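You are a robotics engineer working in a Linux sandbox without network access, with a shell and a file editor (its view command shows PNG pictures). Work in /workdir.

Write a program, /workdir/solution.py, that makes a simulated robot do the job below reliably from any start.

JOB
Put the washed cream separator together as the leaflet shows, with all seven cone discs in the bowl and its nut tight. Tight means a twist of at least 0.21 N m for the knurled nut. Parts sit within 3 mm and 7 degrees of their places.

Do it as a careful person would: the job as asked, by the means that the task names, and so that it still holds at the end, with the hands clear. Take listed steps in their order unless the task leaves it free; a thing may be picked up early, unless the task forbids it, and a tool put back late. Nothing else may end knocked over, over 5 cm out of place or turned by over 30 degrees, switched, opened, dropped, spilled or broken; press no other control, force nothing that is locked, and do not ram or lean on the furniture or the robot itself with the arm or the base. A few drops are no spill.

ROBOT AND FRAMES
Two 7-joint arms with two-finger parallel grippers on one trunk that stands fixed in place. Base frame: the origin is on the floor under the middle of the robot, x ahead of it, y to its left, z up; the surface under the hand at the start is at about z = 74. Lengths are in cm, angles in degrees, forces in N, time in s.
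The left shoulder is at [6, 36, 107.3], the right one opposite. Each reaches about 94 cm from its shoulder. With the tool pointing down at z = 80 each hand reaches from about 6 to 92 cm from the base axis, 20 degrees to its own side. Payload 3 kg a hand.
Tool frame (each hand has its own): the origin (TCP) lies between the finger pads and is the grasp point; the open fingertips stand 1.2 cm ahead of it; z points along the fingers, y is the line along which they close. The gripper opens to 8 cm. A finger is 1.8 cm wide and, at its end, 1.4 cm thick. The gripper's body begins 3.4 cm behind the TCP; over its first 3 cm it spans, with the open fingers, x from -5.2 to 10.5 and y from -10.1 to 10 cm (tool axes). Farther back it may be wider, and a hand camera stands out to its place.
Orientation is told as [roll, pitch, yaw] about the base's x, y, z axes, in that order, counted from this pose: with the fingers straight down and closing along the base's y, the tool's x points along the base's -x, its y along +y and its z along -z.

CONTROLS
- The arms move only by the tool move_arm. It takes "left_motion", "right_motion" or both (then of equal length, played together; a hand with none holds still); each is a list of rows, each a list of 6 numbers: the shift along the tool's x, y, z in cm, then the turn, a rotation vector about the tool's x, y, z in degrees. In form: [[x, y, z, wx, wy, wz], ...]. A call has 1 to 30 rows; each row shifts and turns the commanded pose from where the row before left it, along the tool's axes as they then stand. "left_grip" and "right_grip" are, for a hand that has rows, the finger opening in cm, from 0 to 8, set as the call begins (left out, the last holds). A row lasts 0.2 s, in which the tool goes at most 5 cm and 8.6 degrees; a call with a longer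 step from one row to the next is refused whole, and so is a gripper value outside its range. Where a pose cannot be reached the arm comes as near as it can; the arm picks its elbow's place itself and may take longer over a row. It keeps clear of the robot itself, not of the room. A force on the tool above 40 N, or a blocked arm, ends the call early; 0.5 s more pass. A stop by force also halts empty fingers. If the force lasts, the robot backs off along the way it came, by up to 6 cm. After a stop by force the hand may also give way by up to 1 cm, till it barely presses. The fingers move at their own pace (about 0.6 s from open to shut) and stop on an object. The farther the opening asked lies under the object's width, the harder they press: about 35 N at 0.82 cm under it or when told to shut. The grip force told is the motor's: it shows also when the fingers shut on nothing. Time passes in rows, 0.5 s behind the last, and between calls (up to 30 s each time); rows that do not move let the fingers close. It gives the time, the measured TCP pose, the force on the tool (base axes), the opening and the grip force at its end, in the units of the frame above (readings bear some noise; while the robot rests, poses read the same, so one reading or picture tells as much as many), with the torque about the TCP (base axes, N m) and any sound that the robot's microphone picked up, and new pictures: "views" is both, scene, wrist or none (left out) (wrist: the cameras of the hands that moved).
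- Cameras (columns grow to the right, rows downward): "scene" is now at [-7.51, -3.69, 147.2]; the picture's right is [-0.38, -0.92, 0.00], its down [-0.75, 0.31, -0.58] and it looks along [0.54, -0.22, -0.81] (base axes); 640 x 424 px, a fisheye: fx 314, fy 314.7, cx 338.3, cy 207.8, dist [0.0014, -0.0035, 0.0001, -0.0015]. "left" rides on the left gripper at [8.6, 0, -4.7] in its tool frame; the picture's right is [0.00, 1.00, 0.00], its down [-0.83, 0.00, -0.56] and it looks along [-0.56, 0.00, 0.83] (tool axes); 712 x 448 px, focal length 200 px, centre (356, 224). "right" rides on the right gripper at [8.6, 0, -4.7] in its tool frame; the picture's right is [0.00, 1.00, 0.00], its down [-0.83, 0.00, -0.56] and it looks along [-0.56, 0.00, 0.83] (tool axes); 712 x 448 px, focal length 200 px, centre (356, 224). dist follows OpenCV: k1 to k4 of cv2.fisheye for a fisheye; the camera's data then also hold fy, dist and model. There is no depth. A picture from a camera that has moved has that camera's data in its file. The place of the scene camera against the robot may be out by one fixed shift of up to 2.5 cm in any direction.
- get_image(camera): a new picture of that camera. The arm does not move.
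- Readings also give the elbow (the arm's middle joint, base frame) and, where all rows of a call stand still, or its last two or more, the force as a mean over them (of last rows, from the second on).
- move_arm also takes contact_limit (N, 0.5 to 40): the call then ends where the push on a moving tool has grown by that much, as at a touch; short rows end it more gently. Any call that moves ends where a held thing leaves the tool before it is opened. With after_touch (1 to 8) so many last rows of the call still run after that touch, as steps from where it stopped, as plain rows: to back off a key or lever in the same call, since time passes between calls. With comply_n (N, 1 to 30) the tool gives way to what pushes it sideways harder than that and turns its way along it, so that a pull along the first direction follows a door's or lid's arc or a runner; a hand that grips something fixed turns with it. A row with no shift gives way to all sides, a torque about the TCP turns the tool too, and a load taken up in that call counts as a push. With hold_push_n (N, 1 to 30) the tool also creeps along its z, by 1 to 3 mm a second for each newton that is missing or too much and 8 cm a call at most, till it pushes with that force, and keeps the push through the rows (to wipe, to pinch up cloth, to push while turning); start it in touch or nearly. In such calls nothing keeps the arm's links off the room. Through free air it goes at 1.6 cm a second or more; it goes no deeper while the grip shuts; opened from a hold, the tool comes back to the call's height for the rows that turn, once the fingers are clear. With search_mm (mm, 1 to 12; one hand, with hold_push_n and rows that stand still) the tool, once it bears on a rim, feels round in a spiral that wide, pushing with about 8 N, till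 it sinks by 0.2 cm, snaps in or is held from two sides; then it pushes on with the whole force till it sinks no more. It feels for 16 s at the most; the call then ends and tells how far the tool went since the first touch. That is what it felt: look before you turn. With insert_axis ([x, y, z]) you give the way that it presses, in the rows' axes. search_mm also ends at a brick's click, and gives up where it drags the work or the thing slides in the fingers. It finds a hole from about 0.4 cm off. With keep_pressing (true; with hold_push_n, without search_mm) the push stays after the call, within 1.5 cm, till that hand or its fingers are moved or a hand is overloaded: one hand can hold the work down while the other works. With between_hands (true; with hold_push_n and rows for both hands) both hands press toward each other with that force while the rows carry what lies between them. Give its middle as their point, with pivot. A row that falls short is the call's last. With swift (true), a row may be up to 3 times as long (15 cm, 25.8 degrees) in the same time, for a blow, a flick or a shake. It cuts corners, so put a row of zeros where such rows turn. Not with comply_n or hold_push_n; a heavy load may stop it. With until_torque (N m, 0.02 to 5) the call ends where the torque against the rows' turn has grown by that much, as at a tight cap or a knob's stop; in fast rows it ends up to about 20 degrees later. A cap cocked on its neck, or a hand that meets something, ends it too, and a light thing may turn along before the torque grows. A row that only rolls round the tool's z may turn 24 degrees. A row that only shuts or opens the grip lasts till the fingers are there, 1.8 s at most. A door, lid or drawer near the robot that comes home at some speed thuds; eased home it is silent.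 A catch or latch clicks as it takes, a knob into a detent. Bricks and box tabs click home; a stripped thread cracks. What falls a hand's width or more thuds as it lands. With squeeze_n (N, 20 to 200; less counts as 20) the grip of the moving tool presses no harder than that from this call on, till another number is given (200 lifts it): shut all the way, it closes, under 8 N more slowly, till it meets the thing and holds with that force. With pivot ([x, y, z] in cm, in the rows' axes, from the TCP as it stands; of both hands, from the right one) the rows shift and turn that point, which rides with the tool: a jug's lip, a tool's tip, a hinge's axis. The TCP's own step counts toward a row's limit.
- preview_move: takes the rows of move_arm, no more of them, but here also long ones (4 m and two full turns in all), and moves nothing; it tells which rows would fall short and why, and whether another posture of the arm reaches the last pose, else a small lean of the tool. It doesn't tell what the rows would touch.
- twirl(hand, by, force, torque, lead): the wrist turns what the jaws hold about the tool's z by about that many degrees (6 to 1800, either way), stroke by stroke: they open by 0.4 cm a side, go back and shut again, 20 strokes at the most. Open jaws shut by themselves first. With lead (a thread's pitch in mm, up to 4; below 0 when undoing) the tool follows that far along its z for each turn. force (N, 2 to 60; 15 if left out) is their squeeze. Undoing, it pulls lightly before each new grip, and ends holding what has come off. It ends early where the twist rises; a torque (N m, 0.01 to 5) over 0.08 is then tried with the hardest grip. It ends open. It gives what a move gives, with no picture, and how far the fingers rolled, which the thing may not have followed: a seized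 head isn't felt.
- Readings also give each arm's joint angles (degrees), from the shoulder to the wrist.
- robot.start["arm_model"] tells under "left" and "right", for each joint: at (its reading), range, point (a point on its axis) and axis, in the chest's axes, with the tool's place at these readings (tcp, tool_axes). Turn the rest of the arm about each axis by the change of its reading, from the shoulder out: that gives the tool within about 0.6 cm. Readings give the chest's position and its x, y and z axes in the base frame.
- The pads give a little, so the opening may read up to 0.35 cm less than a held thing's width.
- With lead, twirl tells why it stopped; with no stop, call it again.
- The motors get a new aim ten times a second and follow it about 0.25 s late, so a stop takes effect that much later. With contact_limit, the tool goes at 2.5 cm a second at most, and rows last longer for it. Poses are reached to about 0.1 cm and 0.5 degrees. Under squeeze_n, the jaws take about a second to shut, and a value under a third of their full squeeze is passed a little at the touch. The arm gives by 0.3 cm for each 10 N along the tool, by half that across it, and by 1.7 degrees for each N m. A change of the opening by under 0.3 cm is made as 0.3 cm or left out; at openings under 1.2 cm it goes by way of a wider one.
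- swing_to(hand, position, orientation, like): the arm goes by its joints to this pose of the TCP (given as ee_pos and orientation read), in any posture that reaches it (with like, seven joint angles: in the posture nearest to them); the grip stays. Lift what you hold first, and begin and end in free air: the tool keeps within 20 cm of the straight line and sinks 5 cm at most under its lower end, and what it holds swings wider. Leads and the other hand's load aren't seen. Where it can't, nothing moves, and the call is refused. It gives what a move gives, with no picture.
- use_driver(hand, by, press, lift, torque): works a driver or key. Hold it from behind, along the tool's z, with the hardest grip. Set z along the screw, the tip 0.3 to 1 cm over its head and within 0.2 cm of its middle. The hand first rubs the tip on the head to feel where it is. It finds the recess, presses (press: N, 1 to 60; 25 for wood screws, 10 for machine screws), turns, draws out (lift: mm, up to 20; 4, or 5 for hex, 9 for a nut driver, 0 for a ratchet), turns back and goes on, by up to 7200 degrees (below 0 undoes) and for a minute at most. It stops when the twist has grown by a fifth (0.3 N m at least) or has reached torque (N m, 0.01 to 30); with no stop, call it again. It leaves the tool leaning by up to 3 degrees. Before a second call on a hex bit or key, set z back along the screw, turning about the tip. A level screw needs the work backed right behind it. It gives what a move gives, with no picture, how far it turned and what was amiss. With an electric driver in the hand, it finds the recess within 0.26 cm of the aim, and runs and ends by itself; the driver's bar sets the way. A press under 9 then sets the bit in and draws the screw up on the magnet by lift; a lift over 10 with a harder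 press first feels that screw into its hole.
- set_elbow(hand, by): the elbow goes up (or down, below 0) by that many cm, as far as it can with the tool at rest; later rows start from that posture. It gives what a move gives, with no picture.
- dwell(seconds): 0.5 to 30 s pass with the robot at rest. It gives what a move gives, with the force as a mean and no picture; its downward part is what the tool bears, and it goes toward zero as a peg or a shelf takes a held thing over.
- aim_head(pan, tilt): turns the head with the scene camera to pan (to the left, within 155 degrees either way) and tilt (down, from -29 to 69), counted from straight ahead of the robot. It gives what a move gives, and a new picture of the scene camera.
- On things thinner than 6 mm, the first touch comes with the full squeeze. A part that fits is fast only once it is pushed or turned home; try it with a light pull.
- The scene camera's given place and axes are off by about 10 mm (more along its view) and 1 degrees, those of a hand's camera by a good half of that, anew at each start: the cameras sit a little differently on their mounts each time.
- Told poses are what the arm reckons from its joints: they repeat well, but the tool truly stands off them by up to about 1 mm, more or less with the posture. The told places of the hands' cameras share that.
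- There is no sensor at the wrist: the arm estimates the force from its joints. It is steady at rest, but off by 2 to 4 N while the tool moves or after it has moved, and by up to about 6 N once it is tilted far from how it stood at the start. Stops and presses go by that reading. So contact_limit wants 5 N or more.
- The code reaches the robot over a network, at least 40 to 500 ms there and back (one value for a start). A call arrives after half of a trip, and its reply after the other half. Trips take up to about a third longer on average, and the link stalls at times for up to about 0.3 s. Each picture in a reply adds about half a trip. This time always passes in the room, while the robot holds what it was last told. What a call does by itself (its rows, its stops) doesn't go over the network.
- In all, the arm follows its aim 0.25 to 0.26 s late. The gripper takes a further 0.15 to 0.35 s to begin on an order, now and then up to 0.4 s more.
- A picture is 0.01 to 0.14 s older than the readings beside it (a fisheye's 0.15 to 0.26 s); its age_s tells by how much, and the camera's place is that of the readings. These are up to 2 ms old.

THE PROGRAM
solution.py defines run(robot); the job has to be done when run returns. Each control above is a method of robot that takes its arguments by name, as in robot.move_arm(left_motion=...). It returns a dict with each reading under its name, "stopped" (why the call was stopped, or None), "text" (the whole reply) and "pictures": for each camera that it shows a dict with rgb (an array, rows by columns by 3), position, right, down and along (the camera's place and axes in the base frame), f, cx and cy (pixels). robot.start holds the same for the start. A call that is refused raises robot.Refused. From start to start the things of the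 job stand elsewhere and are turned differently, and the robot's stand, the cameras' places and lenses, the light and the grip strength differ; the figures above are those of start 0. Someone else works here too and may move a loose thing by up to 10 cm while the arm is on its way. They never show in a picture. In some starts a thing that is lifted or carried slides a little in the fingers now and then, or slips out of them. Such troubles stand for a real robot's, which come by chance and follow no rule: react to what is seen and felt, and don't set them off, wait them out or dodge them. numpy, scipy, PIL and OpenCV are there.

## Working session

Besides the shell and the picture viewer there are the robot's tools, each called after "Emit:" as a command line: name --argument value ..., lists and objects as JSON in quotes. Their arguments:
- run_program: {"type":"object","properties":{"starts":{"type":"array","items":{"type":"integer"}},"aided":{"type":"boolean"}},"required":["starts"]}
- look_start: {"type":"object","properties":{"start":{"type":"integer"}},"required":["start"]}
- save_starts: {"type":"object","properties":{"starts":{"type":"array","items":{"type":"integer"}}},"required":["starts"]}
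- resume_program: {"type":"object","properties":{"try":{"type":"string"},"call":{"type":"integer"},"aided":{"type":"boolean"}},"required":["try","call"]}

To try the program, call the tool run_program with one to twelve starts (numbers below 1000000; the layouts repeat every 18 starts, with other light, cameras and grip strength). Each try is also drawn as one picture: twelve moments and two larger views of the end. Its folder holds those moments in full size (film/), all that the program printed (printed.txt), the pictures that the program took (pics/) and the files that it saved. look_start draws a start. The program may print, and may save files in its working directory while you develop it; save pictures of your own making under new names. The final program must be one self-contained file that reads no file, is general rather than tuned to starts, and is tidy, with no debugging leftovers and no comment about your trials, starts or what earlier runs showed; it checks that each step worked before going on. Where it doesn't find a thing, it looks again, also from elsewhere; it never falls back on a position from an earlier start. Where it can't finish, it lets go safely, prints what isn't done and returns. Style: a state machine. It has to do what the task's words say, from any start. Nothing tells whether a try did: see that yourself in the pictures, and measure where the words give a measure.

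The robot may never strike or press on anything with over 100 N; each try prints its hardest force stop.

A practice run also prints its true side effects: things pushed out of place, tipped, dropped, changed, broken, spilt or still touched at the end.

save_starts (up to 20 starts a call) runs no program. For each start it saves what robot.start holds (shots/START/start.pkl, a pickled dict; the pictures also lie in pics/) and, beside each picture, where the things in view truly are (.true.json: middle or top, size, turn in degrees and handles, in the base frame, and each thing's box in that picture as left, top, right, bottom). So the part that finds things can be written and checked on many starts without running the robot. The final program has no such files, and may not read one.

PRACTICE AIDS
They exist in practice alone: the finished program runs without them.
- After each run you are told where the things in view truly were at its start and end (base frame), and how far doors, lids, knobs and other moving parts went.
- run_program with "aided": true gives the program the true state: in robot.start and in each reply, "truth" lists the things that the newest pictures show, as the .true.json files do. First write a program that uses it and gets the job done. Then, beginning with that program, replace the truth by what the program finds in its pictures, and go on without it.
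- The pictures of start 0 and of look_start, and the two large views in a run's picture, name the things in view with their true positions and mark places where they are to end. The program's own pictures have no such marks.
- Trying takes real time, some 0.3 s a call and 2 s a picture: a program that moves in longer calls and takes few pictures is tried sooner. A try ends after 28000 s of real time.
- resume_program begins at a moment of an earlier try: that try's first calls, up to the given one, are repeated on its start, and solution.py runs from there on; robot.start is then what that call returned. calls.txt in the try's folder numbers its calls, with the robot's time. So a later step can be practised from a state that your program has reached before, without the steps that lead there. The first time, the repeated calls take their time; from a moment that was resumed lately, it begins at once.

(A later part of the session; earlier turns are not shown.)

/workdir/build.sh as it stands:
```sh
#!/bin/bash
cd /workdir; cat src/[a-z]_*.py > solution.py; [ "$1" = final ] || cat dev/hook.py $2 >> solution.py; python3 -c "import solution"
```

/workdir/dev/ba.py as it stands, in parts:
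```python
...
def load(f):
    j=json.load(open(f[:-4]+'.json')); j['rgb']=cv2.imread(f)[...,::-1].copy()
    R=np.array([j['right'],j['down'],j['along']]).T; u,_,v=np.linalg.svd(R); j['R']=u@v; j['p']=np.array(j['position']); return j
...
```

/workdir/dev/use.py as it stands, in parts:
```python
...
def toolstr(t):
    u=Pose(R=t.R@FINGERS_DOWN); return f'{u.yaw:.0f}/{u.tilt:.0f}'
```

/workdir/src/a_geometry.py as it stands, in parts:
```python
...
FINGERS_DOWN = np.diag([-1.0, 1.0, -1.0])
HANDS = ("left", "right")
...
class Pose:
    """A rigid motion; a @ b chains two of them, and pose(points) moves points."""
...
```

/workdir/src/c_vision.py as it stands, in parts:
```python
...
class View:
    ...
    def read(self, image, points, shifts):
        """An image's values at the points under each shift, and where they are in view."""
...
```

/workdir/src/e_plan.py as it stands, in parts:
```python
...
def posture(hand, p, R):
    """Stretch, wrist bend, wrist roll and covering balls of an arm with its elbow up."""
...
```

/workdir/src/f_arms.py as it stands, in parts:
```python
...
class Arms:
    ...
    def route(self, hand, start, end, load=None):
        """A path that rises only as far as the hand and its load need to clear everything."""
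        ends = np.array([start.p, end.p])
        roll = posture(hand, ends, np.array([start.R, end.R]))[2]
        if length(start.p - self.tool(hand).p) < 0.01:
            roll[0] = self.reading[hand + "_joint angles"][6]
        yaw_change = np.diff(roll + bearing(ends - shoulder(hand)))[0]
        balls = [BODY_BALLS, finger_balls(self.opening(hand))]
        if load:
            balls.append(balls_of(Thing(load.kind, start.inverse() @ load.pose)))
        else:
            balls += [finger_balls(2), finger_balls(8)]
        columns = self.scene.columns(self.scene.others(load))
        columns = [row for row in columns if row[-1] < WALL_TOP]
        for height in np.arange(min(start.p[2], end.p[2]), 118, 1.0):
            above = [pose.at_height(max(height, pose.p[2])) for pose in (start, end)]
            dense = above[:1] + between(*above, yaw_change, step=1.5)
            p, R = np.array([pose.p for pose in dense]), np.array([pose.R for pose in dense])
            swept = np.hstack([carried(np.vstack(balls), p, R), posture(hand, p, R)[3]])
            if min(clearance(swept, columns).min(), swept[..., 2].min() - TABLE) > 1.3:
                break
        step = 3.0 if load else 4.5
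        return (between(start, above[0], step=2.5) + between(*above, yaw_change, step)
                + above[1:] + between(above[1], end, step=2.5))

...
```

```bash
cd /workdir && cat src/c_vision.py src/d_scene.py
```

```text
# ---------------------------------------------------------------------------- pictures

LENS = Pose([8.57, 0, -4.76], turn([0, -34.2, 0]) @ spin(90))
FINGER_BLOCKS = [
    np.vstack([lattice([-0.85, 0.85], [0.1, 1.35], [1.15]),
               lattice([-0.85, 0.85], [0.1, 1.75], [-0.7])]),
    np.vstack([lattice([-0.85, 0.85], [0.9, 1.75], [-0.7]),
               lattice([-0.85, 0.85], [1.9, 3.1], [-2.5]), lattice([-1, 1], [1.3, 3], [-4.5])])]
PALM_BLOCK = lattice([-2, 2.4], [-11, 11], [-3.4, -7])
NO_SHIFT = np.zeros((1, 3))


def sample(image, pixels):
    """The image's values between its pixels; zero outside it."""
    flat = pixels.reshape(-1, 2)
    padded = np.zeros(((len(flat) // 512 + 1) * 512, 2), np.float32)
    padded[:len(flat)] = flat
    values = cv2.remap(image, padded.reshape(-1, 512, 2), None, cv2.INTER_LINEAR)
    values = values.reshape(len(padded), -1)[:len(flat)]
    return values.reshape(pixels.shape[:-1] + image.shape[2:])


def ramp(value, zero, one):
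    return np.clip((value - zero) / (one - zero), 0, 1)


def tint(rgb, colour):
    """How well each pixel fits a colour, from 0 to 1."""
    red, green, blue = np.moveaxis(np.log(rgb + 8), -1, 0)
    warm, gold, bright = red - green, green - blue, rgb.max(-1)
    if colour == "yellow":
        return ramp(gold - warm, 0.2, 0.45)
    if colour == "blue":
        return ramp(gold, 0.03, -0.1)
    if colour == "red":
        return ramp(warm - gold, 0.15, 0.35)
    if colour == "orange":
        return ramp(warm, 0.53, 0.68) * ramp(abs(warm - gold), 0.45, 0.3) * ramp(bright, 70, 100)
    if colour == "black":
        return ramp(bright, 125, 90) * ramp(warm + gold, 0.9, 0.65) * ramp(gold, -0.1, 0)
    return ramp(warm + gold, 0.8, 0.55) * ramp(warm + gold, -0.3, -0.1) * ramp(bright, 55, 85)


class Offset:
    """A small unknown shift and turn, with the spread expected of each of its six numbers."""

    def __init__(self, spread):
        self.spread = np.array(spread, float)
        self.value = np.zeros(6)

    @property
    def pose(self):
        return Pose(self.value[:3], turn(self.value[3:]))


class Thing:
    """A shape at a guessed pose, which pictures correct by an offset within a frame."""

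    def __init__(self, kind, pose, spread=(1, 1, 0.02, 0.1, 0.1, 5), frame=None):
        self.kind, self.shape = kind, SHAPES[kind]
        self.guess, self.frame = pose, frame or Pose(pose.p)
        self.offset = Offset(spread)
        self.pose = pose
        self.score = 0.0

    def update(self):
        self.pose = self.frame @ self.offset.pose @ self.frame.inverse() @ self.guess

    @property
    def middle(self):
        return self.pose(self.shape.height / 2 * UP)

    def hides(self, points, eye):
        ray, gap = unit(eye - points), self.middle - points
        size = np.hypot(self.shape.radius, self.shape.height / 2)
        hidden = length(np.cross(gap, ray)) < size
        if hidden.any():
            hidden[hidden] = self.shape.hides(self.pose.local(points[hidden]), self.pose.local(eye))
        return hidden


class View:
    """One picture of a hand camera."""

    def __init__(self, picture, mount, opening):
        axes = np.array([picture["right"], picture["down"], picture["along"]], float).T
        left, _, right = np.linalg.svd(axes)
        self.told = Pose(picture["position"], left @ right)
        self.focal = float(picture["f"])
        self.centre = np.array([picture["cx"], picture["cy"]], np.float32) - 0.5
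        self.mount, self.opening = mount, opening
        self.drift = Offset([0.03] * 3 + [0.05] * 3)
        self.rgb = cv2.GaussianBlur(np.asarray(picture["rgb"], np.float32), (0, 0), 0.7)
        self.gx = cv2.Scharr(self.rgb, cv2.CV_32F, 1, 0) / 32
        self.gy = cv2.Scharr(self.rgb, cv2.CV_32F, 0, 1) / 32
        xx, yy, xy = ((a * b).sum(2) for a, b in
                      ((self.gx, self.gx), (self.gy, self.gy), (self.gx, self.gy)))
        strength = np.sqrt(xx + yy) + 1e-3
        weight = 1 / (strength ** 2 + 7.0 ** 2)
        self.grain = cv2.GaussianBlur(np.dstack([(xx - yy) * weight, 2 * xy * weight]), (0, 0), 0.8)
        self.tints = {}
        self.update()
        self.mask_hand()

    def update(self):
        self.pose = self.told @ self.drift.pose @ self.mount.pose

    def pixel(self, local):
        return self.focal * local[..., :2] / np.maximum(local[..., 2:], 0.5) + self.centre

    def project(self, points):
        return self.pixel(self.pose.local(points))

    def mask_hand(self):
        """Mark the pixels: 2 where they are free, 1 where they show the camera's own hand."""
        lens = LENS @ self.mount.pose
        blocks = [(block + [0, self.opening / 2, 0]) * [1, side, 1]
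                  for block in FINGER_BLOCKS for side in (-1, 1)] + [PALM_BLOCK]
        free = np.zeros(self.rgb.shape[:2], np.uint8)
        free[2:-2, 2:-2] = 2
        for block in blocks:
            corners = self.pixel(lens.local(block)).round().astype(np.int32)
            cv2.fillConvexPoly(free, cv2.convexHull(corners), 1)
        self.free = cv2.erode(free, np.ones((3, 3), np.uint8))

    def sees(self, points, others=()):
        seen = self.read(self.free, points, NO_SHIFT)[1][0]
        for other in others:
            seen &= ~other.hides(points, self.pose.p)
        return seen

    def edges(self, shape, pose):
        """A shape's visible edge points, with their normals in the picture."""
        points, tangents = shape.visible_edges(pose.local(self.pose.p))
        along = unit(self.project(pose(points + 0.01 * tangents)) - self.project(pose(points)))
        return pose(points), along[:, ::-1] * [-1, 1]

    def tint(self, colour, widened):
        if colour not in self.tints:
            exact = tint(self.rgb, colour)
            self.tints[colour] = exact, cv2.dilate(exact, np.ones((5, 5), np.uint8))
        return self.tints[colour][widened]

    def read(self, image, points, shifts):
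        """An image's values at the points under each shift, and where they are in view."""
        x, y, depth = (a + b[:, None] for a, b in zip(self.pose.local(points).T.astype(np.float32),
                                                      (shifts @ self.pose.R).T.astype(np.float32)))
        scale = self.focal / np.maximum(depth, 0.5)
        pixels = np.stack([x * scale + self.centre[0], y * scale + self.centre[1]], -1)
        _, by_y, by_depth = LENS.R[0].astype(np.float32)
        before_fingers = by_y * y + by_depth * depth > 0.9 - float(LENS(self.mount.value[:3])[0])
        seen = (sample(self.free, pixels) + before_fingers >= 2) & (depth > 2)
        return sample(image, pixels), seen

    def edge_gaps(self, points, normals, reach):
        """Distance in pixels from each point to an edge along its normal, and trust in it."""
        steps = span(reach + 0.5, 0.5)
        pixels = self.project(points)[:, None] + steps[:, None] * normals[:, None]
        gx, gy = sample(self.gx, pixels), sample(self.gy, pixels)
        nx, ny = normals[:, 0, None, None], normals[:, 1, None, None]
        across, along = length(gx * nx + gy * ny), length(gx * ny - gy * nx)
        inner = across[:, 1:-1]
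        peaks = ((inner >= across[:, :-2]) & (inner > across[:, 2:])
                 & (inner > 2 * along[:, 1:-1]) & (inner > 3))
        best = (peaks * inner / (inner + 25) * np.exp(-0.5 * (steps[1:-1] / reach) ** 2)).argmax(1)
        rows = np.arange(len(best))
        before, peak, after = (across[rows, best + i] for i in range(3))
        gaps = steps[best + 1] + (before - after) / np.minimum(before - 2 * peak + after, -1e-6) / 4
        found = peaks[rows, best]
        return np.where(found, gaps, 0), found * peak / (peak + 12)


def motion_rows(frame, points, slopes):
    """How pixel gaps change with a shift and a turn (in degrees) of points within a frame."""
    slopes = slopes @ frame.R
    return np.hstack([slopes, np.radians(np.cross(frame.local(points), slopes))])


def adjust(views, things, reaches, scenery=(), offsets=None):
    """Fit the offsets (those of the things, unless given) to the edges in the views."""
    offsets = offsets or [thing.offset for thing in things]
    slots = {id(offset): np.arange(6 * i, 6 * i + 6) for i, offset in enumerate(offsets)}
    for reach in reaches:
        normal = np.diag(np.concatenate([offset.spread for offset in offsets]) ** -2)
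        pull = -normal @ np.concatenate([offset.value for offset in offsets])
        for view, thing in itertools.product(views, things):
            if length(thing.pose.p - view.pose.p) > 55:
                continue
            points, normals = view.edges(thing.shape, thing.pose)
            others = [other for other in (*things, *scenery)
                      if other is not thing and length(other.pose.p - thing.pose.p) < 25]
            seen = view.sees(points, others)
            points, normals = points[seen], normals[seen]
            gaps, trust = view.edge_gaps(points, normals, reach)
            trust /= 1 + (gaps / max(0.5, reach / 3)) ** 2
            local = view.pose.local(points)
            depthwise = -(normals * local[:, :2]).sum(1) / local[:, 2]
            slopes = view.focal / local[:, 2:] * np.c_[normals, depthwise] @ view.pose.R.T
            moved = thing.frame.shifted(thing.frame.R @ thing.offset.value[:3])
            camera_rows = -motion_rows(view.pose, points, slopes)
            terms = [(slots[id(offset)], rows) for offset, rows in (
                (thing.offset, motion_rows(moved, points, slopes)),
                (view.mount, camera_rows), (view.drift, camera_rows)) if id(offset) in slots]
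            if terms:
                slot, rows = (np.hstack(column) for column in zip(*terms))
                normal[np.ix_(slot, slot)] += rows.T @ (rows * trust[:, None])
                pull[slot] += rows.T @ (trust * gaps)
        for offset, step in zip(offsets, np.linalg.solve(normal, pull).reshape(-1, 6)):
            offset.value += step
        for item in (*views, *things):
            item.update()


def calibrate_by_pads(views):
    """Set a camera's shift on its mount from the black pads, which stay put in its views."""
    view = views[0]
    brightest = np.max([other.rgb[..., 0] for other in views], 0)
    rows, wanted = [], []
    for side in (-1, 1):
        pad = LENS.local([0, side * (view.opening / 2 + 0.55), 0.14])
        u, v = view.pixel(pad).astype(int)
        patch = brightest[v - 70:v + 70, u - 85:u + 85]
        dark = (patch < (np.percentile(patch, 2) + np.median(patch)) / 2).astype(np.uint8)
        dark &= grey_share(views, np.s_[v - 70:v + 70, u - 85:u + 85]) > 0.6
        dark = cv2.morphologyEx(dark, cv2.MORPH_OPEN, np.ones((7, 7), np.uint8))
        count, _, stats, centres = cv2.connectedComponentsWithStats(dark)
        if count < 2:
            return
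        centre = centres[1 + stats[1:, cv2.CC_STAT_AREA].argmax()] + [u - 85, v - 70]
        block = np.c_[np.eye(2), -(centre - view.centre) / view.focal]
        rows.append(block)
        wanted.append(block @ pad)
    view.mount.value[:3] = np.linalg.lstsq(np.vstack(rows), np.hstack(wanted), rcond=None)[0]
    for other in views:
        other.update()
        other.mask_hand()


def grey_share(views, window):
    brightest = np.max([view.rgb[window] for view in views], 0)
    return brightest.min(2) / (brightest.max(2) + 1)


def thin_out(points, count):
    return np.linspace(0, len(points) - 1, min(count, len(points))).astype(int)


def mean_over_views(views, pose, shifts, scenery, detail, marks_in):
    """Weighted mean of the evidence at a shape's marks, for each of the shifts."""
    total, count = np.zeros((2, len(shifts)))
    for view in views:
        points, image, factors = marks_in(view)
        chosen = thin_out(points, detail)
        weight = (20 / max(20, length(pose.p - view.pose.p))) ** 2 / max(1, len(chosen))
        for other in scenery:
            chosen = chosen[~other.hides(points[chosen], view.pose.p)]
        values, seen = view.read(image, points[chosen], shifts)
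        if factors is not None:
            values = values[..., 0] * factors[0][chosen] + values[..., 1] * factors[1][chosen]
        total += weight * (values * seen).sum(1)
        count += weight * seen.sum(1)
    return total / (count + 0.03)


def colour_match(views, shape, pose, shifts=NO_SHIFT, scenery=(), widened=False):
    def marks_in(view):
        skin = shape.visible_skin(pose.local(view.pose.p))
        return pose(skin), view.tint(shape.colour, widened), None

    return mean_over_views(views, pose, shifts, scenery, 30, marks_in)


def likeness(views, shape, pose, shifts=NO_SHIFT, scenery=(), detail=400):
    """How well the views show the shape at the pose, from 0 to 1, for each of the shifts."""
    def marks_in(view):
        points, normals = view.edges(shape, pose)
        nx, ny = normals.T.astype(np.float32)
        return points, view.grain, (nx * nx - ny * ny, 2 * nx * ny)

    outline = mean_over_views(views, pose, shifts, scenery, detail, marks_in)
    return np.maximum(outline, 0) * ramp(colour_match(views, shape, pose, shifts, scenery), 0, 0.6)


def search(views, kind, rests, area, count=4):
    """The best matches of a kind of thing within an area, in any of its resting poses."""
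    shape, tile = SHAPES[kind], 12.0
    coarse = lattice(span(tile / 2, 1), span(tile / 2, 1), [0])
    fine = lattice(span(1 / 3, 1 / 3), span(1 / 3, 1 / 3), [0])
    hits = []
    for centre in lattice(*(np.arange(a + tile / 2, b + tile / 2, tile) for a, b in area), [0]):
        corners = centre + TABLE * UP + lattice([-5, 0, 5], [-5, 0, 5], [2])
        merit = [view.sees(corners).mean() / length(corners[4] - view.pose.p) for view in views]
        near = [views[i] for i in np.argsort(merit)[-4:] if merit[i] > 0]
        for rest in rests:
            pose = rest.shifted(centre)
            coloured = coarse[colour_match(near, shape, pose, coarse, widened=True) > 0.4]
            shifts = (coloured[:, None] + fine).reshape(-1, 3)
            if len(shifts):
                scores = likeness(near, shape, pose, shifts, detail=90)
                while scores.max() > 0.1:
                    best = shifts[scores.argmax()]
                    hits.append((scores.max(), pose.shifted(best), near))
                    scores[length(shifts - best) < 3] = 0
    found = []
    for _, pose, near in sorted(hits, key=lambda hit: -hit[0]):
        thing = Thing(kind, pose)
        if len(found) < count and all(length(thing.middle - other.middle) > 2 for other in found):
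            adjust(near, [thing], (2.5, 2, 1.5))
            thing.score = likeness(near, shape, thing.pose)[0]
            found.append(thing)
    return sorted(found, key=lambda thing: -thing.score)


# ---------------------------------------------------------------------------- the scene


def column(pose, half, radius, top):
    """An obstacle that stands on the table: a rounded box, as one row of numbers."""
    return [*pose.p[:2], *pose.R[:2, 0], *half, radius, top]


def columns_of(thing):
    """A few columns that cover a thing in its present pose."""
    pose, shape = thing.pose, thing.shape
    corners = np.vstack([shape.outline, np.mean(shape.sides, 1)])
    centres = pose(corners[:, 1:] * UP)
    tops = centres[:, 2] + corners[:, 0] * np.sin(np.radians(pose.tilt))
    kept = []
    for i in np.argsort(-tops - corners[:, 0]):
        if not any(tops[j] > tops[i] - 0.2 and corners[j, 0] + 0.2
                   > corners[i, 0] + length(centres[i, :2] - centres[j, :2]) for j in kept):
            kept.append(i)
    columns = [column(Pose(centres[i]), (0, 0), corners[i, 0], tops[i]) for i in kept]
    if thing.kind in SPOUT_YAW:
        for point in pose(lattice([5.9, 7.1, 8.3, 9.5], [0], [3.5])):
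            columns.append(column(Pose(point), (0, 0), 1.1, point[2]))
    if thing.kind == "drive":
        columns += [column(pose, (6.2, 6.6), 0, TABLE + 0.8),
                    column(pose @ Pose([-5.2, 0, 0]), (0.8, 3.2), 0, TABLE + 3.4)]
    return columns


def clearance(balls, columns):
    """Distance from each ball (x, y, z, radius) to the nearest of the columns."""
    nearest = np.full(balls.shape[:-1], 50.0, np.float32)
    px, py, pz, size = np.moveaxis(balls.astype(np.float32), -1, 0)
    for x, y, cos, sin, half_x, half_y, radius, top in np.array(columns, np.float32):
        a = abs((px - x) * cos + (py - y) * sin) - half_x
        b = abs((py - y) * cos - (px - x) * sin) - half_y
        nearest = np.minimum(nearest, outside(outside(a, b) - radius, pz - top))
    return nearest - size


def outside(a, b):
    """Signed distance to a corner, given the signed distances to its two faces."""
    return np.where((a > 0) & (b > 0), np.sqrt(a * a + b * b), np.maximum(a, b))


def best_pose(views, kind, poses, shifts=NO_SHIFT, scenery=()):
    """The pose and shift under which the views show the kind best."""
    scores = np.array([likeness(views, SHAPES[kind], pose, shifts, scenery, 150) for pose in poses])
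    i, j = np.unravel_index(scores.argmax(), scores.shape)
    return poses[i].shifted(shifts[j])


def nearest_views(views, point, count=5):
    seeing = [view for view in views if view.sees(point + lattice([-2, 2], [-2, 2], [2])).any()]
    return sorted(seeing, key=lambda view: length(view.pose.p - point))[:count]


def refit(views, thing, reach, scenery):
    """The thing as the views show it, within a reach of where it was believed to be."""
    pose = thing.pose
    for half, step in ((reach, 0.15), (0.15, 0.05)):
        shifts = lattice(span(half, step), span(half, step), [0])
        pose = best_pose(views, thing.kind, [pose], shifts, scenery)
    tippy = thing.kind == "base" or pose.tilt > 3
    found = Thing(thing.kind, pose, (1, 1, 0.3, 4, 4, 5) if tippy else thing.offset.spread)
    adjust(views, [found], (3, 2, 2, 1.5) if tippy else (2, 1.5, 1.5), scenery)
    found.score = likeness(views, found.shape, found.pose, scenery=scenery)[0]
    return found


def refit_held(views, thing, tool, scenery):
    """A thing in the fingers, where it may have slid or swung between the pads."""
    poses = [tool @ Pose(R=turn([0, pitch, 0])) @ tool.inverse() @ thing.pose
             for pitch in span(24, 3)]
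    shifts = lattice(span(1.2, 0.12), span(0.1, 0.1), span(1.2, 0.12)) @ tool.R.T
    pose = best_pose(views, thing.kind, poses, shifts, scenery)
    found = Thing(thing.kind, pose, (0.2, 0.1, 0.2, 1, 3, 1), tool)
    adjust(views, [found], (3, 2, 1.5, 1.5), scenery)
    found.score = likeness(views, found.shape, found.pose, scenery=scenery)[0]
    return found


def refit_seated(views, thing, scenery):
    """A thing on the stack, where it may have stuck above its seat."""
    shifts = lattice(span(0.1, 0.1), span(0.1, 0.1), np.arange(-0.6, 4, 0.08))
    pose = best_pose(views, thing.kind, [thing.pose], shifts, scenery)
    found = Thing(thing.kind, pose, (0.05, 0.05, 0.3, 3, 3, 3))
    adjust(views, [found], (3, 2, 1.5, 1.5), scenery)
    found.score = likeness(views, found.shape, found.pose, scenery=scenery)[0]
    return found


def best_yaw(views, thing, yaws):
    """The thing, turned about its axis so that its straight edges match the views."""
    shape, near = thing.shape, nearest_views(views, thing.pose.p)
    poses = [thing.pose @ Pose(R=spin(yaw)) for yaw in yaws]
    pose = max(poses, key=lambda pose: likeness(near, shape, pose, detail=2000)[0])
    turned = Thing(thing.kind, pose, thing.offset.spread)
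    adjust(near, [turned], (3, 2, 1.5))
    turned.score = likeness(near, shape, turned.pose)[0]
    return turned


class Scene:
    """Where everything stands: the drive, the loose parts, the stack and the furniture."""

    def __init__(self):
        self.drive = None
        self.loose, self.stack = [], []
        self.boards, self.pegs, self.furniture = [], [], []

    @property
    def things(self):
        return [self.drive] + self.stack + self.loose

    def others(self, thing):
        return [other for other in self.things if other is not thing]

    def columns(self, things):
        fixed = self.boards + self.pegs + self.furniture
        return fixed + [row for thing in things for row in columns_of(thing)]

    def seat(self, step):
        """Where the part of a step belongs."""
        kind, height = STEPS[step]
        drive = self.drive.pose
        return Pose(drive.p + height * UP, spin(drive.yaw + SPOUT_YAW.get(kind, 0)))

    def at_step(self, step, without):
        """The scene as it will be when a later step begins."""
        future = copy.copy(self)
        future.stack = [Thing(STEPS[i][0], self.seat(i)) for i in range(step)]
        left = [kind for kind, _ in STEPS[step:]]
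        future.loose = [t for t in self.loose if t.kind in left and t is not without]
        return future

    def on_stack(self, pose):
        return length((pose.p - self.drive.pose.p)[:2]) < 5

    def on_table(self, points, margin):
        local = self.drive.pose.local(points)
        return (abs(local[..., :2] - [11.7, 0]) < np.array([35.5, 66.3]) - margin).all(-1)

    def table_area(self):
        corners = self.drive.pose(lattice([-24, 40], [-66, 66], [0]))
        return list(zip(corners.min(0), corners.max(0) - 1))[:2]

    def missing(self):
        """The kinds of the parts that have not been found."""
        wanted = [kind for kind, _ in STEPS]
        for thing in self.loose + self.stack:
            wanted.remove(thing.kind)
        return wanted

    def find_drive(self, views):
        found = search(views, "drive", [Pose(TABLE * UP)], ((30, 90), (-54, 42)))
        if found and found[0].score > 0.4:
            self.drive = best_yaw(views, found[0], span(42, 3))

    def find_parts(self, views):
        """Find the parts on the draining boards, and from them the boards; then the rest."""
        self.loose = []
        self.take_matches(views, RACK_HEIGHT.items())
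        if not set(self.missing()) & set(RACK_HEIGHT):
            self.place_boards()
            kinds = self.missing()
            self.take_matches(views, [(kind, 0) for kind in kinds]
                              + [(kind, BOARD) for kind in kinds if SHAPES[kind].radius < 4])

    def take_matches(self, views, rests):
        """Search for kinds at their heights; where two claim one place, the better match wins."""
        matches = [thing for kind, height in rests
                   for thing in search(views, kind, [Pose((TABLE + height) * UP)],
                                       self.table_area(), 10 if kind == "disc" else 4)
                   if height != BOARD or self.over_board(thing.pose.p)]
        for thing in sorted(matches, key=lambda thing: -thing.score):
            if thing.score > 0.2 and thing.kind in self.missing() and self.has_room_for(thing):
                spout = thing.kind in SPOUT_YAW
                self.loose.append(best_yaw(views, thing, span(180, 3)) if spout else thing)

    def over_board(self, point):
        return clearance(np.array([[*point[:2], TABLE, 0]]), self.boards)[0] < 0.5

    def has_room_for(self, thing):
        return all(length((thing.middle - other.middle)[:2])
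                   > 0.7 * (thing.shape.radius + other.shape.radius) for other in self.things)

    def calibrate(self, views):
        """Fit the cameras' mounts and the places of all things to one another."""
        mounts = list({id(view.mount): view.mount for view in views}.values())
        for drifts in ([], [view.drift for view in views]):
            offsets = mounts + drifts + [thing.offset for thing in self.things]
            adjust(views, self.things, (3, 2, 1.5, 1.5), offsets=offsets)
            self.loose = [refit(nearest_views(views, thing.pose.p), thing, 0.5, self.others(thing))
                          for thing in self.loose]

    def register(self, view):
        """Correct a view for the arm's small errors, by the drive and what stands on it."""
        marks = [self.drive] + [t for t in self.stack if t.kind not in ("ring", "disc", "float")]
        view.drift = Offset([0.05, 0.05, 0.015, 0.03, 0.03, 0.03])
        scenery = [thing for thing in self.things if thing not in marks]
        adjust([view], marks, (2.5, 2, 1.5), scenery, [view.drift])

    def place_boards(self):
        pegs = np.array([thing.pose.p for thing in self.loose if thing.kind in ("disc", "neck")])
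        centre, size, yaw = cv2.minAreaRect(pegs[:, :2].astype(np.float32))
        ring, stopper = (next(thing.pose.p for thing in self.loose if thing.kind == kind)
                         for kind in ("ring", "stopper"))
        large = Pose([*centre, 0], spin(yaw))
        small = Pose(ring + 1.2 * unit(ring - stopper), spin(bearing(ring - stopper) + 90))
        self.boards = [column(large, np.array(size) / 2 + 3.7, 0, TABLE + BOARD),
                       column(small, (3.8, 10.6), 0, TABLE + BOARD)]
        self.pegs = [column(Pose(peg), (0, 0), 0.8, TABLE + 4.5) for peg in pegs]
        self.pegs += [column(Pose(stopper), (0, 0), 1.4, TABLE + 2.7),
                      column(small @ Pose([0, -6.4, 0]), (0, 0), 0.7, TABLE + 2.3)]

    def find_furniture(self, views):
        """Place the leaflet and the two walls beside the table."""
        poses = [self.drive.pose @ Pose([26, 0, 0], spin(yaw)) for yaw in span(24, 1.5)]
        pose = best_pose(views, "leaflet", poses, lattice(span(14, 0.35), span(24, 8), [0]))
        pose = best_pose(views, "leaflet", [pose], lattice([0], span(20, 0.3), [0]) @ pose.R.T)
        self.furniture = [column(pose @ Pose([(x + 17) / 2, 0, 0]), ((17 - x) / 2, 21.1), 0,
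                                 TABLE + 3.1 + x * 1.73) for x in np.arange(0, 15, 1.5)]
        self.furniture += [column(self.drive.pose @ Pose([0, 77, 0]), (80, 10), 0, WALL_TOP),
                           column(self.drive.pose @ Pose([58, 0, 0]), (10, 80), 0, WALL_TOP)]
```

```bash
cd /workdir; cat dev/use.py; ls dev runs
```

```text
import glob,json,pickle,sys,time,os
exec(''.join(open(f).read() for f in sorted(glob.glob('/workdir/src/[a-z]_*.py'))))
np.set_printoptions(precision=2,suppress=True,linewidth=200)
def loadpic(f):
    j=json.load(open(f[:-4]+'.json')); j['rgb']=cv2.imread(f)[...,::-1].copy(); return j
def loadview(f,m,w=8):
    p=loadpic(f); v=View(p,m,w); v.raw=p['rgb']; v.name=f; return v
KN={'bowl base':'base','rubber ring':'ring','cone disc':'disc','necked disc':'neck','bowl hood':'hood','milk spout':'milk','cream spout':'cream','float chamber':'chamber','float':'float','milk vat':'vat','vat stopper':'stopper','knurled nut':'nut','bowl nut':'nut'}
def truth(n):
    out=[]
    for t in json.load(open(f'/workdir/shots/{n%18}/pics/000_scene.true.json'))['things']:
        p=np.r_[t['centre'][:2],t['foot_top_z'][0]]
        if 'spout' in t['name']: p-=2.5*heading(t['yaw'])
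        out.append(Thing(KN[t['name']],Pose(p,spin(t['yaw'])),(.1,.1,.02,.1,.1,1)))
    return out
def overlay(v,things,centre,rad,size=360,rot=True):
    u=v.project(np.array(centre)); h=rad*v.focal/v.pose.local(np.array(centre))[2]; s=size/(2*h)
    A=np.array([[-s,0,size/2+s*u[0]],[0,-s,size/2+s*u[1]]]); raw=getattr(v,'raw',None)
    raw=(v.rgb.clip(0,255).astype(np.uint8) if raw is None else raw)
    im=cv2.warpAffine(raw,A,(size,size),flags=cv2.INTER_CUBIC)
    for t in things:
        P,_=v.edges(t.shape,t.pose); P=P[v.sees(P,[o for o in things if o is not t])]
        for q in v.project(P)@A[:,:2].T+A[:,2]:
            if 0<=q[0]<size-1 and 0<=q[1]<size-1: im[int(q[1]):int(q[1])+2,int(q[0]):int(q[0])+2]=(0,255,0)
    return im
def full(v,things=(),s=1):
    raw=getattr(v,'raw',None); im=(v.rgb.clip(0,255).astype(np.uint8) if raw is None else raw).copy()
    im[cv2.morphologyEx(v.free,cv2.MORPH_GRADIENT,np.ones((2,2),np.uint8))>0]=(0,255,255)
    im=cv2.resize(im,None,fx=s,fy=s,interpolation=cv2.INTER_CUBIC if s>=1 else cv2.INTER_AREA)
    for t in things:
        P,_=v.edges(t.shape,t.pose); P=P[v.sees(P,[o for o in things if o is not t])]
        for q in (v.project(P)+.5)*s: im[int(q[1]),int(q[0])]=(0,255,0)
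    return im[::-1,::-1].copy()
def label(im,t):
    im=np.ascontiguousarray(im); cv2.putText(im,str(t),(3,13),0,.45,(0,0,0),3); cv2.putText(im,str(t),(3,13),0,.45,(255,255,255),1); return im
def sheet(ims,c,f='/workdir/pics/m.png'):
    ims=list(ims)
    while len(ims)%c: ims.append(0*ims[0])
    cv2.imwrite(f,np.vstack([np.hstack(ims[i:i+c]) for i in range(0,len(ims),c)])[...,::-1])
def section(v,xy,rmax,z0,z1,res=.02,s=None):
    d=unit(np.r_[np.array(xy)-v.pose.p[:2],0]); s=np.array([d[1],-d[0],0]) if s is None else s
    r=np.arange(-rmax,rmax,res); z=np.arange(z1,z0,-res)
    P=np.r_[xy,0]+r[None,:,None]*s+z[:,None,None]*UP
    im=cv2.remap(v.raw,v.project(P).astype(np.float32),None,cv2.INTER_CUBIC)
    for a in range(-int(rmax),int(rmax)+1):
        for b in range(1,int(z1-z0)+1): cv2.circle(im,(int((a+rmax)/res),int((z1-z0-b)/res)),1,(0,255,0),-1)
    return im
def M1(h):
    m=Offset([.8]*6); m.value=np.array({'right':[.564,-.345,-.823,.062,-.297,.453],'left':[-.015,-.384,.156,.411,.064,-.016]}[h]); return m
def survey(n):
    M=pickle.load(open('/workdir/dev/mounts.pkl','rb')); V=[]
    for h in HANDS:
        m=Offset([.8]*6); m.value=M[n,h]; V+=[loadview(f,m) for f in sorted(glob.glob(f'/workdir/runs/01[34]_start{n}/pics/*{h}.png'))]
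    return V
def ortho(V,z=74,res=.3):
    xs=np.arange(125,15,-res); ys=np.arange(90,-95,-res); P=lattice(xs,ys,[z]); best=np.zeros(len(P)); im=np.zeros((len(P),3),np.uint8)
    for v in V:
        w=v.sees(P)/length(P-v.pose.p); k=w>best; best[k]=w[k]; im[k]=sample(v.rgb,v.project(P[k]))
    im=im.reshape(len(xs),len(ys),3)
    for x in range(20,125,20):
        for y in range(-80,90,20): cv2.circle(im,(int((90-y)/res),int((125-x)/res)),3 if (x,y)==(60,0) else 1,(0,255,0),-1)
    return im
def loadscene(n):
    d=pickle.load(open(f'/workdir/dev/scene{n%18}.pkl','rb')); S=Scene(); T=[Thing(k,Pose(p,R)) for k,p,R in d['things']]
    S.drive,S.loose=T[0],T[1:]; S.boards,S.pegs,S.furniture=d['boards'],d['pegs'],d['furniture']; return S
def toolstr(t):
    u=Pose(R=t.R@FINGERS_DOWN); return f'{u.yaw:.0f}/{u.tilt:.0f}'
dev:
ba.py
cal_truth.py
fit0.py
hook.py
lib0.py
mont.py
mounts.pkl
s1.pkl
scene0.pkl
scene1.pkl
scene10.pkl
scene11.pkl
scene12.pkl
scene13.pkl
scene14.pkl
scene15.pkl
scene16.pkl
scene17.pkl
scene2.pkl
scene3.pkl
scene4.pkl
scene5.pkl
scene6.pkl
scene7.pkl
scene8.pkl
scene9.pkl
t1.py
t2.py
t3.py
t4.py
t_plan.py
t_scene.py
t_search.py
tour.py
tour_bowl.py
use.py
vis0.py

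runs:
002_start1
003_start0
004_start1
005_start1
006_start1
007_start1
008_start1
009_start1
010_start1
011_start1
012_start1
013_start17
013_start18
013_start21
013_start22
013_start24
013_start26
013_start27
013_start29
013_start30
013_start31
013_start32
013_start34
014_start19
014_start20
014_start23
014_start25
014_start28
014_start33
015_start0
015_start7
```

```bash
cd /workdir && cat > dev/rec.py <<'EOF'
import sys; exec(open('/workdir/dev/use.py').read())
R=pickle.load(open(f'/workdir/runs/{sys.argv[1]}/rec.pkl','rb'))
a,b=(int(x) for x in sys.argv[2:4]) if len(sys.argv)>3 else (0,len(R))
for i,(n,k,r) in list(enumerate(R))[a:b]:
    if isinstance(r,str): print(i,n,r[:100]); continue
    if n in('preview_move','get_image'): print(i,n,k.get('camera',''),'' if n=='get_image' else 'every row' in r['text']); continue
    for h in HANDS:
        if h+'_motion' in k or k.get('hand')==h:
            t=Pose(r[h+'_ee_pos'],Rotation.from_euler('xyz',r[h+'_orientation'],degrees=True).as_matrix()@FINGERS_DOWN)
            po=posture(h,t.p[None],t.R[None])
            print(i,h[0],'t%.0f'%r['t'],len(k.get(h+'_motion',[])),t.p,toolstr(t),'w',r[h+'_gripper_width'],'F',np.round(r[h+'_ft_force']),*(['J',np.round(r[h+'_joint angles']),'roll %.0f'%po[2][0]] if '-j' in sys.argv else []),{a:b for a,b in k.items() if 'motion' not in a and a!='insert_axis'} or '',(r['stopped'] or '')[-30:])
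EOF
python3 dev/rec.py 015_start0 0 32 -j
```

```text
1 l t2 4 [ 50.46  28.02 100.56] -0/20 w 8.0 F [2. 0. 2.] J [  5.  -0.   4. 127.   3.  74.   7.] roll 7 {'views': 'wrist'} 
1 r t2 4 [ 50.36 -22.01 100.55] 0/20 w 8.0 F [ 0. -1. -0.] J [ 10.   2.   6. 124.   5.  74.  13.] roll -13 {'views': 'wrist'} 
2 l t4 8 [ 50.38   4.01 100.61] -0/20 w 8.0 F [ 1. -0.  1.] J [ 18.  14.  15. 109.   8.  75.  30.] roll 28 {'views': 'wrist'} 
2 r t4 8 [ 50.38 -46.01 100.62] -0/20 w 8.0 F [ 0. -0. -0.] J [ -4.  -0.  -8. 126.  -4.  73.  -9.] roll 9 {'views': 'wrist'} 
3 l t7 7 [ 70.35   4.05 102.81] -0/3 w 8.0 F [ 2. -3.  1.] J [19. 36. 10. 73. -5. 74. 29.] roll 26 {'views': 'wrist'} 
3 r t7 7 [ 70.38 -45.92 102.75] 0/3 w 8.0 F [0. 1. 0.] J [ -3.  22.  -6.  94.   2.  67. -10.] roll 9 {'views': 'wrist'} 
4 l t9 7 [ 70.24  27.98 102.84] 0/3 w 8.0 F [ 0. -2.  0.] J [ 3. 21.  5. 96. -2. 66.  8.] roll 7 {'views': 'wrist'} 
4 r t9 7 [ 70.25 -22.06 102.79] -0/3 w 8.0 F [ 0.  0. -0.] J [11. 23.  1. 93.  0. 67. 12.] roll -12 {'views': 'wrist'} 
5 r t30 12 [ 35.96 -41.86 107.92] 0/1 w 8.0 F [-0. -0.  2.] J [ -1. -47.  -9. 158.  -7.  68.  -5.] roll 11  
6 preview_move  True
7 l t33 12 [62.19 -8.43 92.35] 20/0 w 8.0 F [ 1. -2.  2.] J [32. 39.  8. 84. -6. 58. 62.] roll 58 {'left_grip': 8.0} 
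8 get_image left 
9 preview_move  True
10 l t37 10 [62.49 -5.24 92.47] -30/0 w 8.0 F [-0. -2.  1.] J [ 23.  36.  17.  90. -12.  56.  13.] roll 6 {'left_grip': 8.0} 
11 get_image left 
12 preview_move  True
13 l t41 14 [67.06 -3.58 92.34] -110/0 w 8.0 F [-0. -0.  1.] J [ 12.  45.  29.  80. -22.  62. -65.] roll -77 {'left_grip': 8.0} 
14 get_image left 
15 preview_move  True
16 l t45 15 [67.55 -6.34 92.83] 170/10 w 8.0 F [ 0. -1.  2.] J [   3.   48.   42.   84.  -38.   52. -136.] roll -156 {'left_grip': 8.0} 
17 get_image left 
18 l t52 29 [ 35.83  33.95 107.89] 0/0 w 8.0 F [ 2. -3.  0.] J [-30. -54.  29. 158.  24.  74. -18.] roll 4  
19 preview_move  True
20 r t56 14 [62.7  -5.01 92.59] -35/0 w 8.0 F [-1.  0. -0.] J [ 16.  27.  14. 105.  -8.  49.  68.] roll -63 {'right_grip': 8.0} 
21 get_image right 
22 preview_move  True
23 r t60 12 [62.5  -9.01 92.42] 30/0 w 8.0 F [ 0.  1. -0.] J [  4.  25.  23. 109. -13.  48.   4.] roll 5 {'right_grip': 8.0} 
24 get_image right 
25 preview_move  True
26 r t64 14 [ 67.05 -10.73  92.38] 110/0 w 8.0 F [-1.  1.  2.] J [ -7.  34.  34. 100. -23.  53. -73.] roll 87 {'right_grip': 8.0} 
27 get_image right 
28 preview_move  True
29 r t68 12 [69.51 -7.51 92.42] 175/0 w 8.0 F [ 1. -0.  0.] J [  -9.   43.   43.   89.  -33.   60. -133.] roll 151 {'right_grip': 8.0} 
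30 get_image right 
31 preview_move  False
```

```bash
cd /workdir && sed -i 's/roll\[0\] = self.reading\[hand + "_joint angles"\]\[6\]/roll[0] = SIDE[hand] * self.reading[hand + "_joint angles"][6]/' src/f_arms.py && grep -n "joint angles" src/f_arms.py && ./build.sh
```

```text
74:            roll[0] = SIDE[hand] * self.reading[hand + "_joint angles"][6]
```

Emit:
run_program --starts '[0,7]' --aided true

```text
start 0: the program ran to its end; ended at 768 s after 335 calls; force stops 0; side effects: none; picture: runs/016_start0/film.png
truly, at the start (base frame, cm): bowl base middle [80.5, -8.8, 78.6], turned 111.0 degrees; rubber ring middle [77.5, 14.2, 76.1], turned -61.0 degrees; cone disc middle [64.1, 23.9, 77.0], turned -108.0 degrees; cone disc middle [61.8, 17.0, 77.0], turned -108.0 degrees; cone disc middle [59.5, 10.2, 77.0], turned -108.0 degrees; cone disc middle [57.3, 3.4, 77.0], turned -108.0 degrees; cone disc middle [56.8, 26.3, 77.0], turned -108.0 degrees; cone disc middle [54.6, 19.4, 77.0], turned -108.0 degrees; cone disc middle [52.3, 12.6, 77.0], turned -108.0 degrees; necked disc middle [50.1, 5.7, 77.4], turned -108.0 degrees; bowl hood middle [59.2, 36.0, 77.0], turned 12.0 degrees; milk spout middle [76.2, -28.6, 76.8], turned -152.0 degrees; cream spout middle [57.3, -28.6, 76.2], turned -104.0 degrees; float chamber middle [62.6, -48.4, 75.7], turned 15.0 degrees; float middle [44.6, -14.8, 74.8], turned -1.0 degrees; milk vat middle [83.7, -47.9, 77.1], turned -72.0 degrees
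truly, at the end (base frame, cm): milk spout middle [64.2, -5.3, 82.7], turned 135.0 degrees; cream spout middle [64.3, -8.9, 87.1], turned -135.0 degrees; float chamber middle [66.1, -7.2, 90.3], turned -1.0 degrees; milk vat middle [66.0, -7.1, 94.4], turned -94.0 degrees; vat stopper middle [66.1, -7.1, 97.2], turned -68.0 degrees; draining board middle [57.1, 14.8, 76.2], turned -108.0 degrees
The separator is put together and its nut is tight.
real 1731 cpu 58 []

start 7: the program ran to its end; ended at 702 s after 315 calls; force stops 0; side effects: none; picture: runs/016_start7/film.png
truly, at the start (base frame, cm): bowl base middle [80.1, -9.1, 78.6], turned -82.0 degrees; rubber ring middle [76.3, 20.0, 76.1], turned -96.0 degrees; cone disc middle [65.1, 30.8, 77.0], turned -92.0 degrees; cone disc middle [64.8, 23.6, 77.0], turned -92.0 degrees; cone disc middle [64.5, 16.4, 77.0], turned -92.0 degrees; cone disc middle [64.2, 9.2, 77.0], turned -92.0 degrees; cone disc middle [57.5, 31.1, 77.0], turned -92.0 degrees; cone disc middle [57.2, 23.9, 77.0], turned -92.0 degrees; cone disc middle [56.9, 16.7, 77.0], turned -92.0 degrees; necked disc middle [56.6, 9.5, 77.4], turned -92.0 degrees; bowl hood middle [73.1, 42.2, 77.0], turned -158.0 degrees; milk spout middle [75.9, -22.3, 76.8], turned 168.0 degrees; cream spout middle [52.5, -20.6, 76.2], turned -156.0 degrees; float chamber middle [56.6, -50.8, 75.7], turned 160.0 degrees; float middle [52.2, -7.1, 74.8], turned -9.0 degrees; milk vat middle [77.1, -43.8, 77.1], turned -86.0 degrees
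truly, at the end (base frame, cm): cone disc middle [82.1, -15.7, 74.8], turned -156.0 degrees; cone disc middle [84.9, -11.1, 74.9], turned -46.0 degrees; cone disc middle [84.0, -4.4, 74.8], turned -32.0 degrees; cone disc middle [71.0, -15.6, 75.2], turned 157.0 degrees; cone disc middle [78.0, -12.0, 76.0], turned -70.0 degrees; cone disc middle [75.5, -15.7, 74.8], turned -146.0 degrees; cone disc middle [79.6, -10.9, 74.8], turned 136.0 degrees; necked disc middle [77.2, -5.0, 75.7], turned 173.0 degrees; milk spout middle [64.2, -5.3, 82.7], turned 135.0 degrees; cream spout middle [64.4, -8.9, 87.1], turned -134.0 degrees; float chamber middle [66.2, -7.1, 90.3], turned 137.0 degrees; milk vat middle [66.1, -7.1, 94.4], turned -52.0 degrees; vat stopper middle [64.0, -9.1, 95.4], turned -126.0 degrees; draining board middle [60.8, 20.1, 76.2], turned -92.0 degrees
The separator is put together and its nut is tight.
real 1017 cpu 56 []
```

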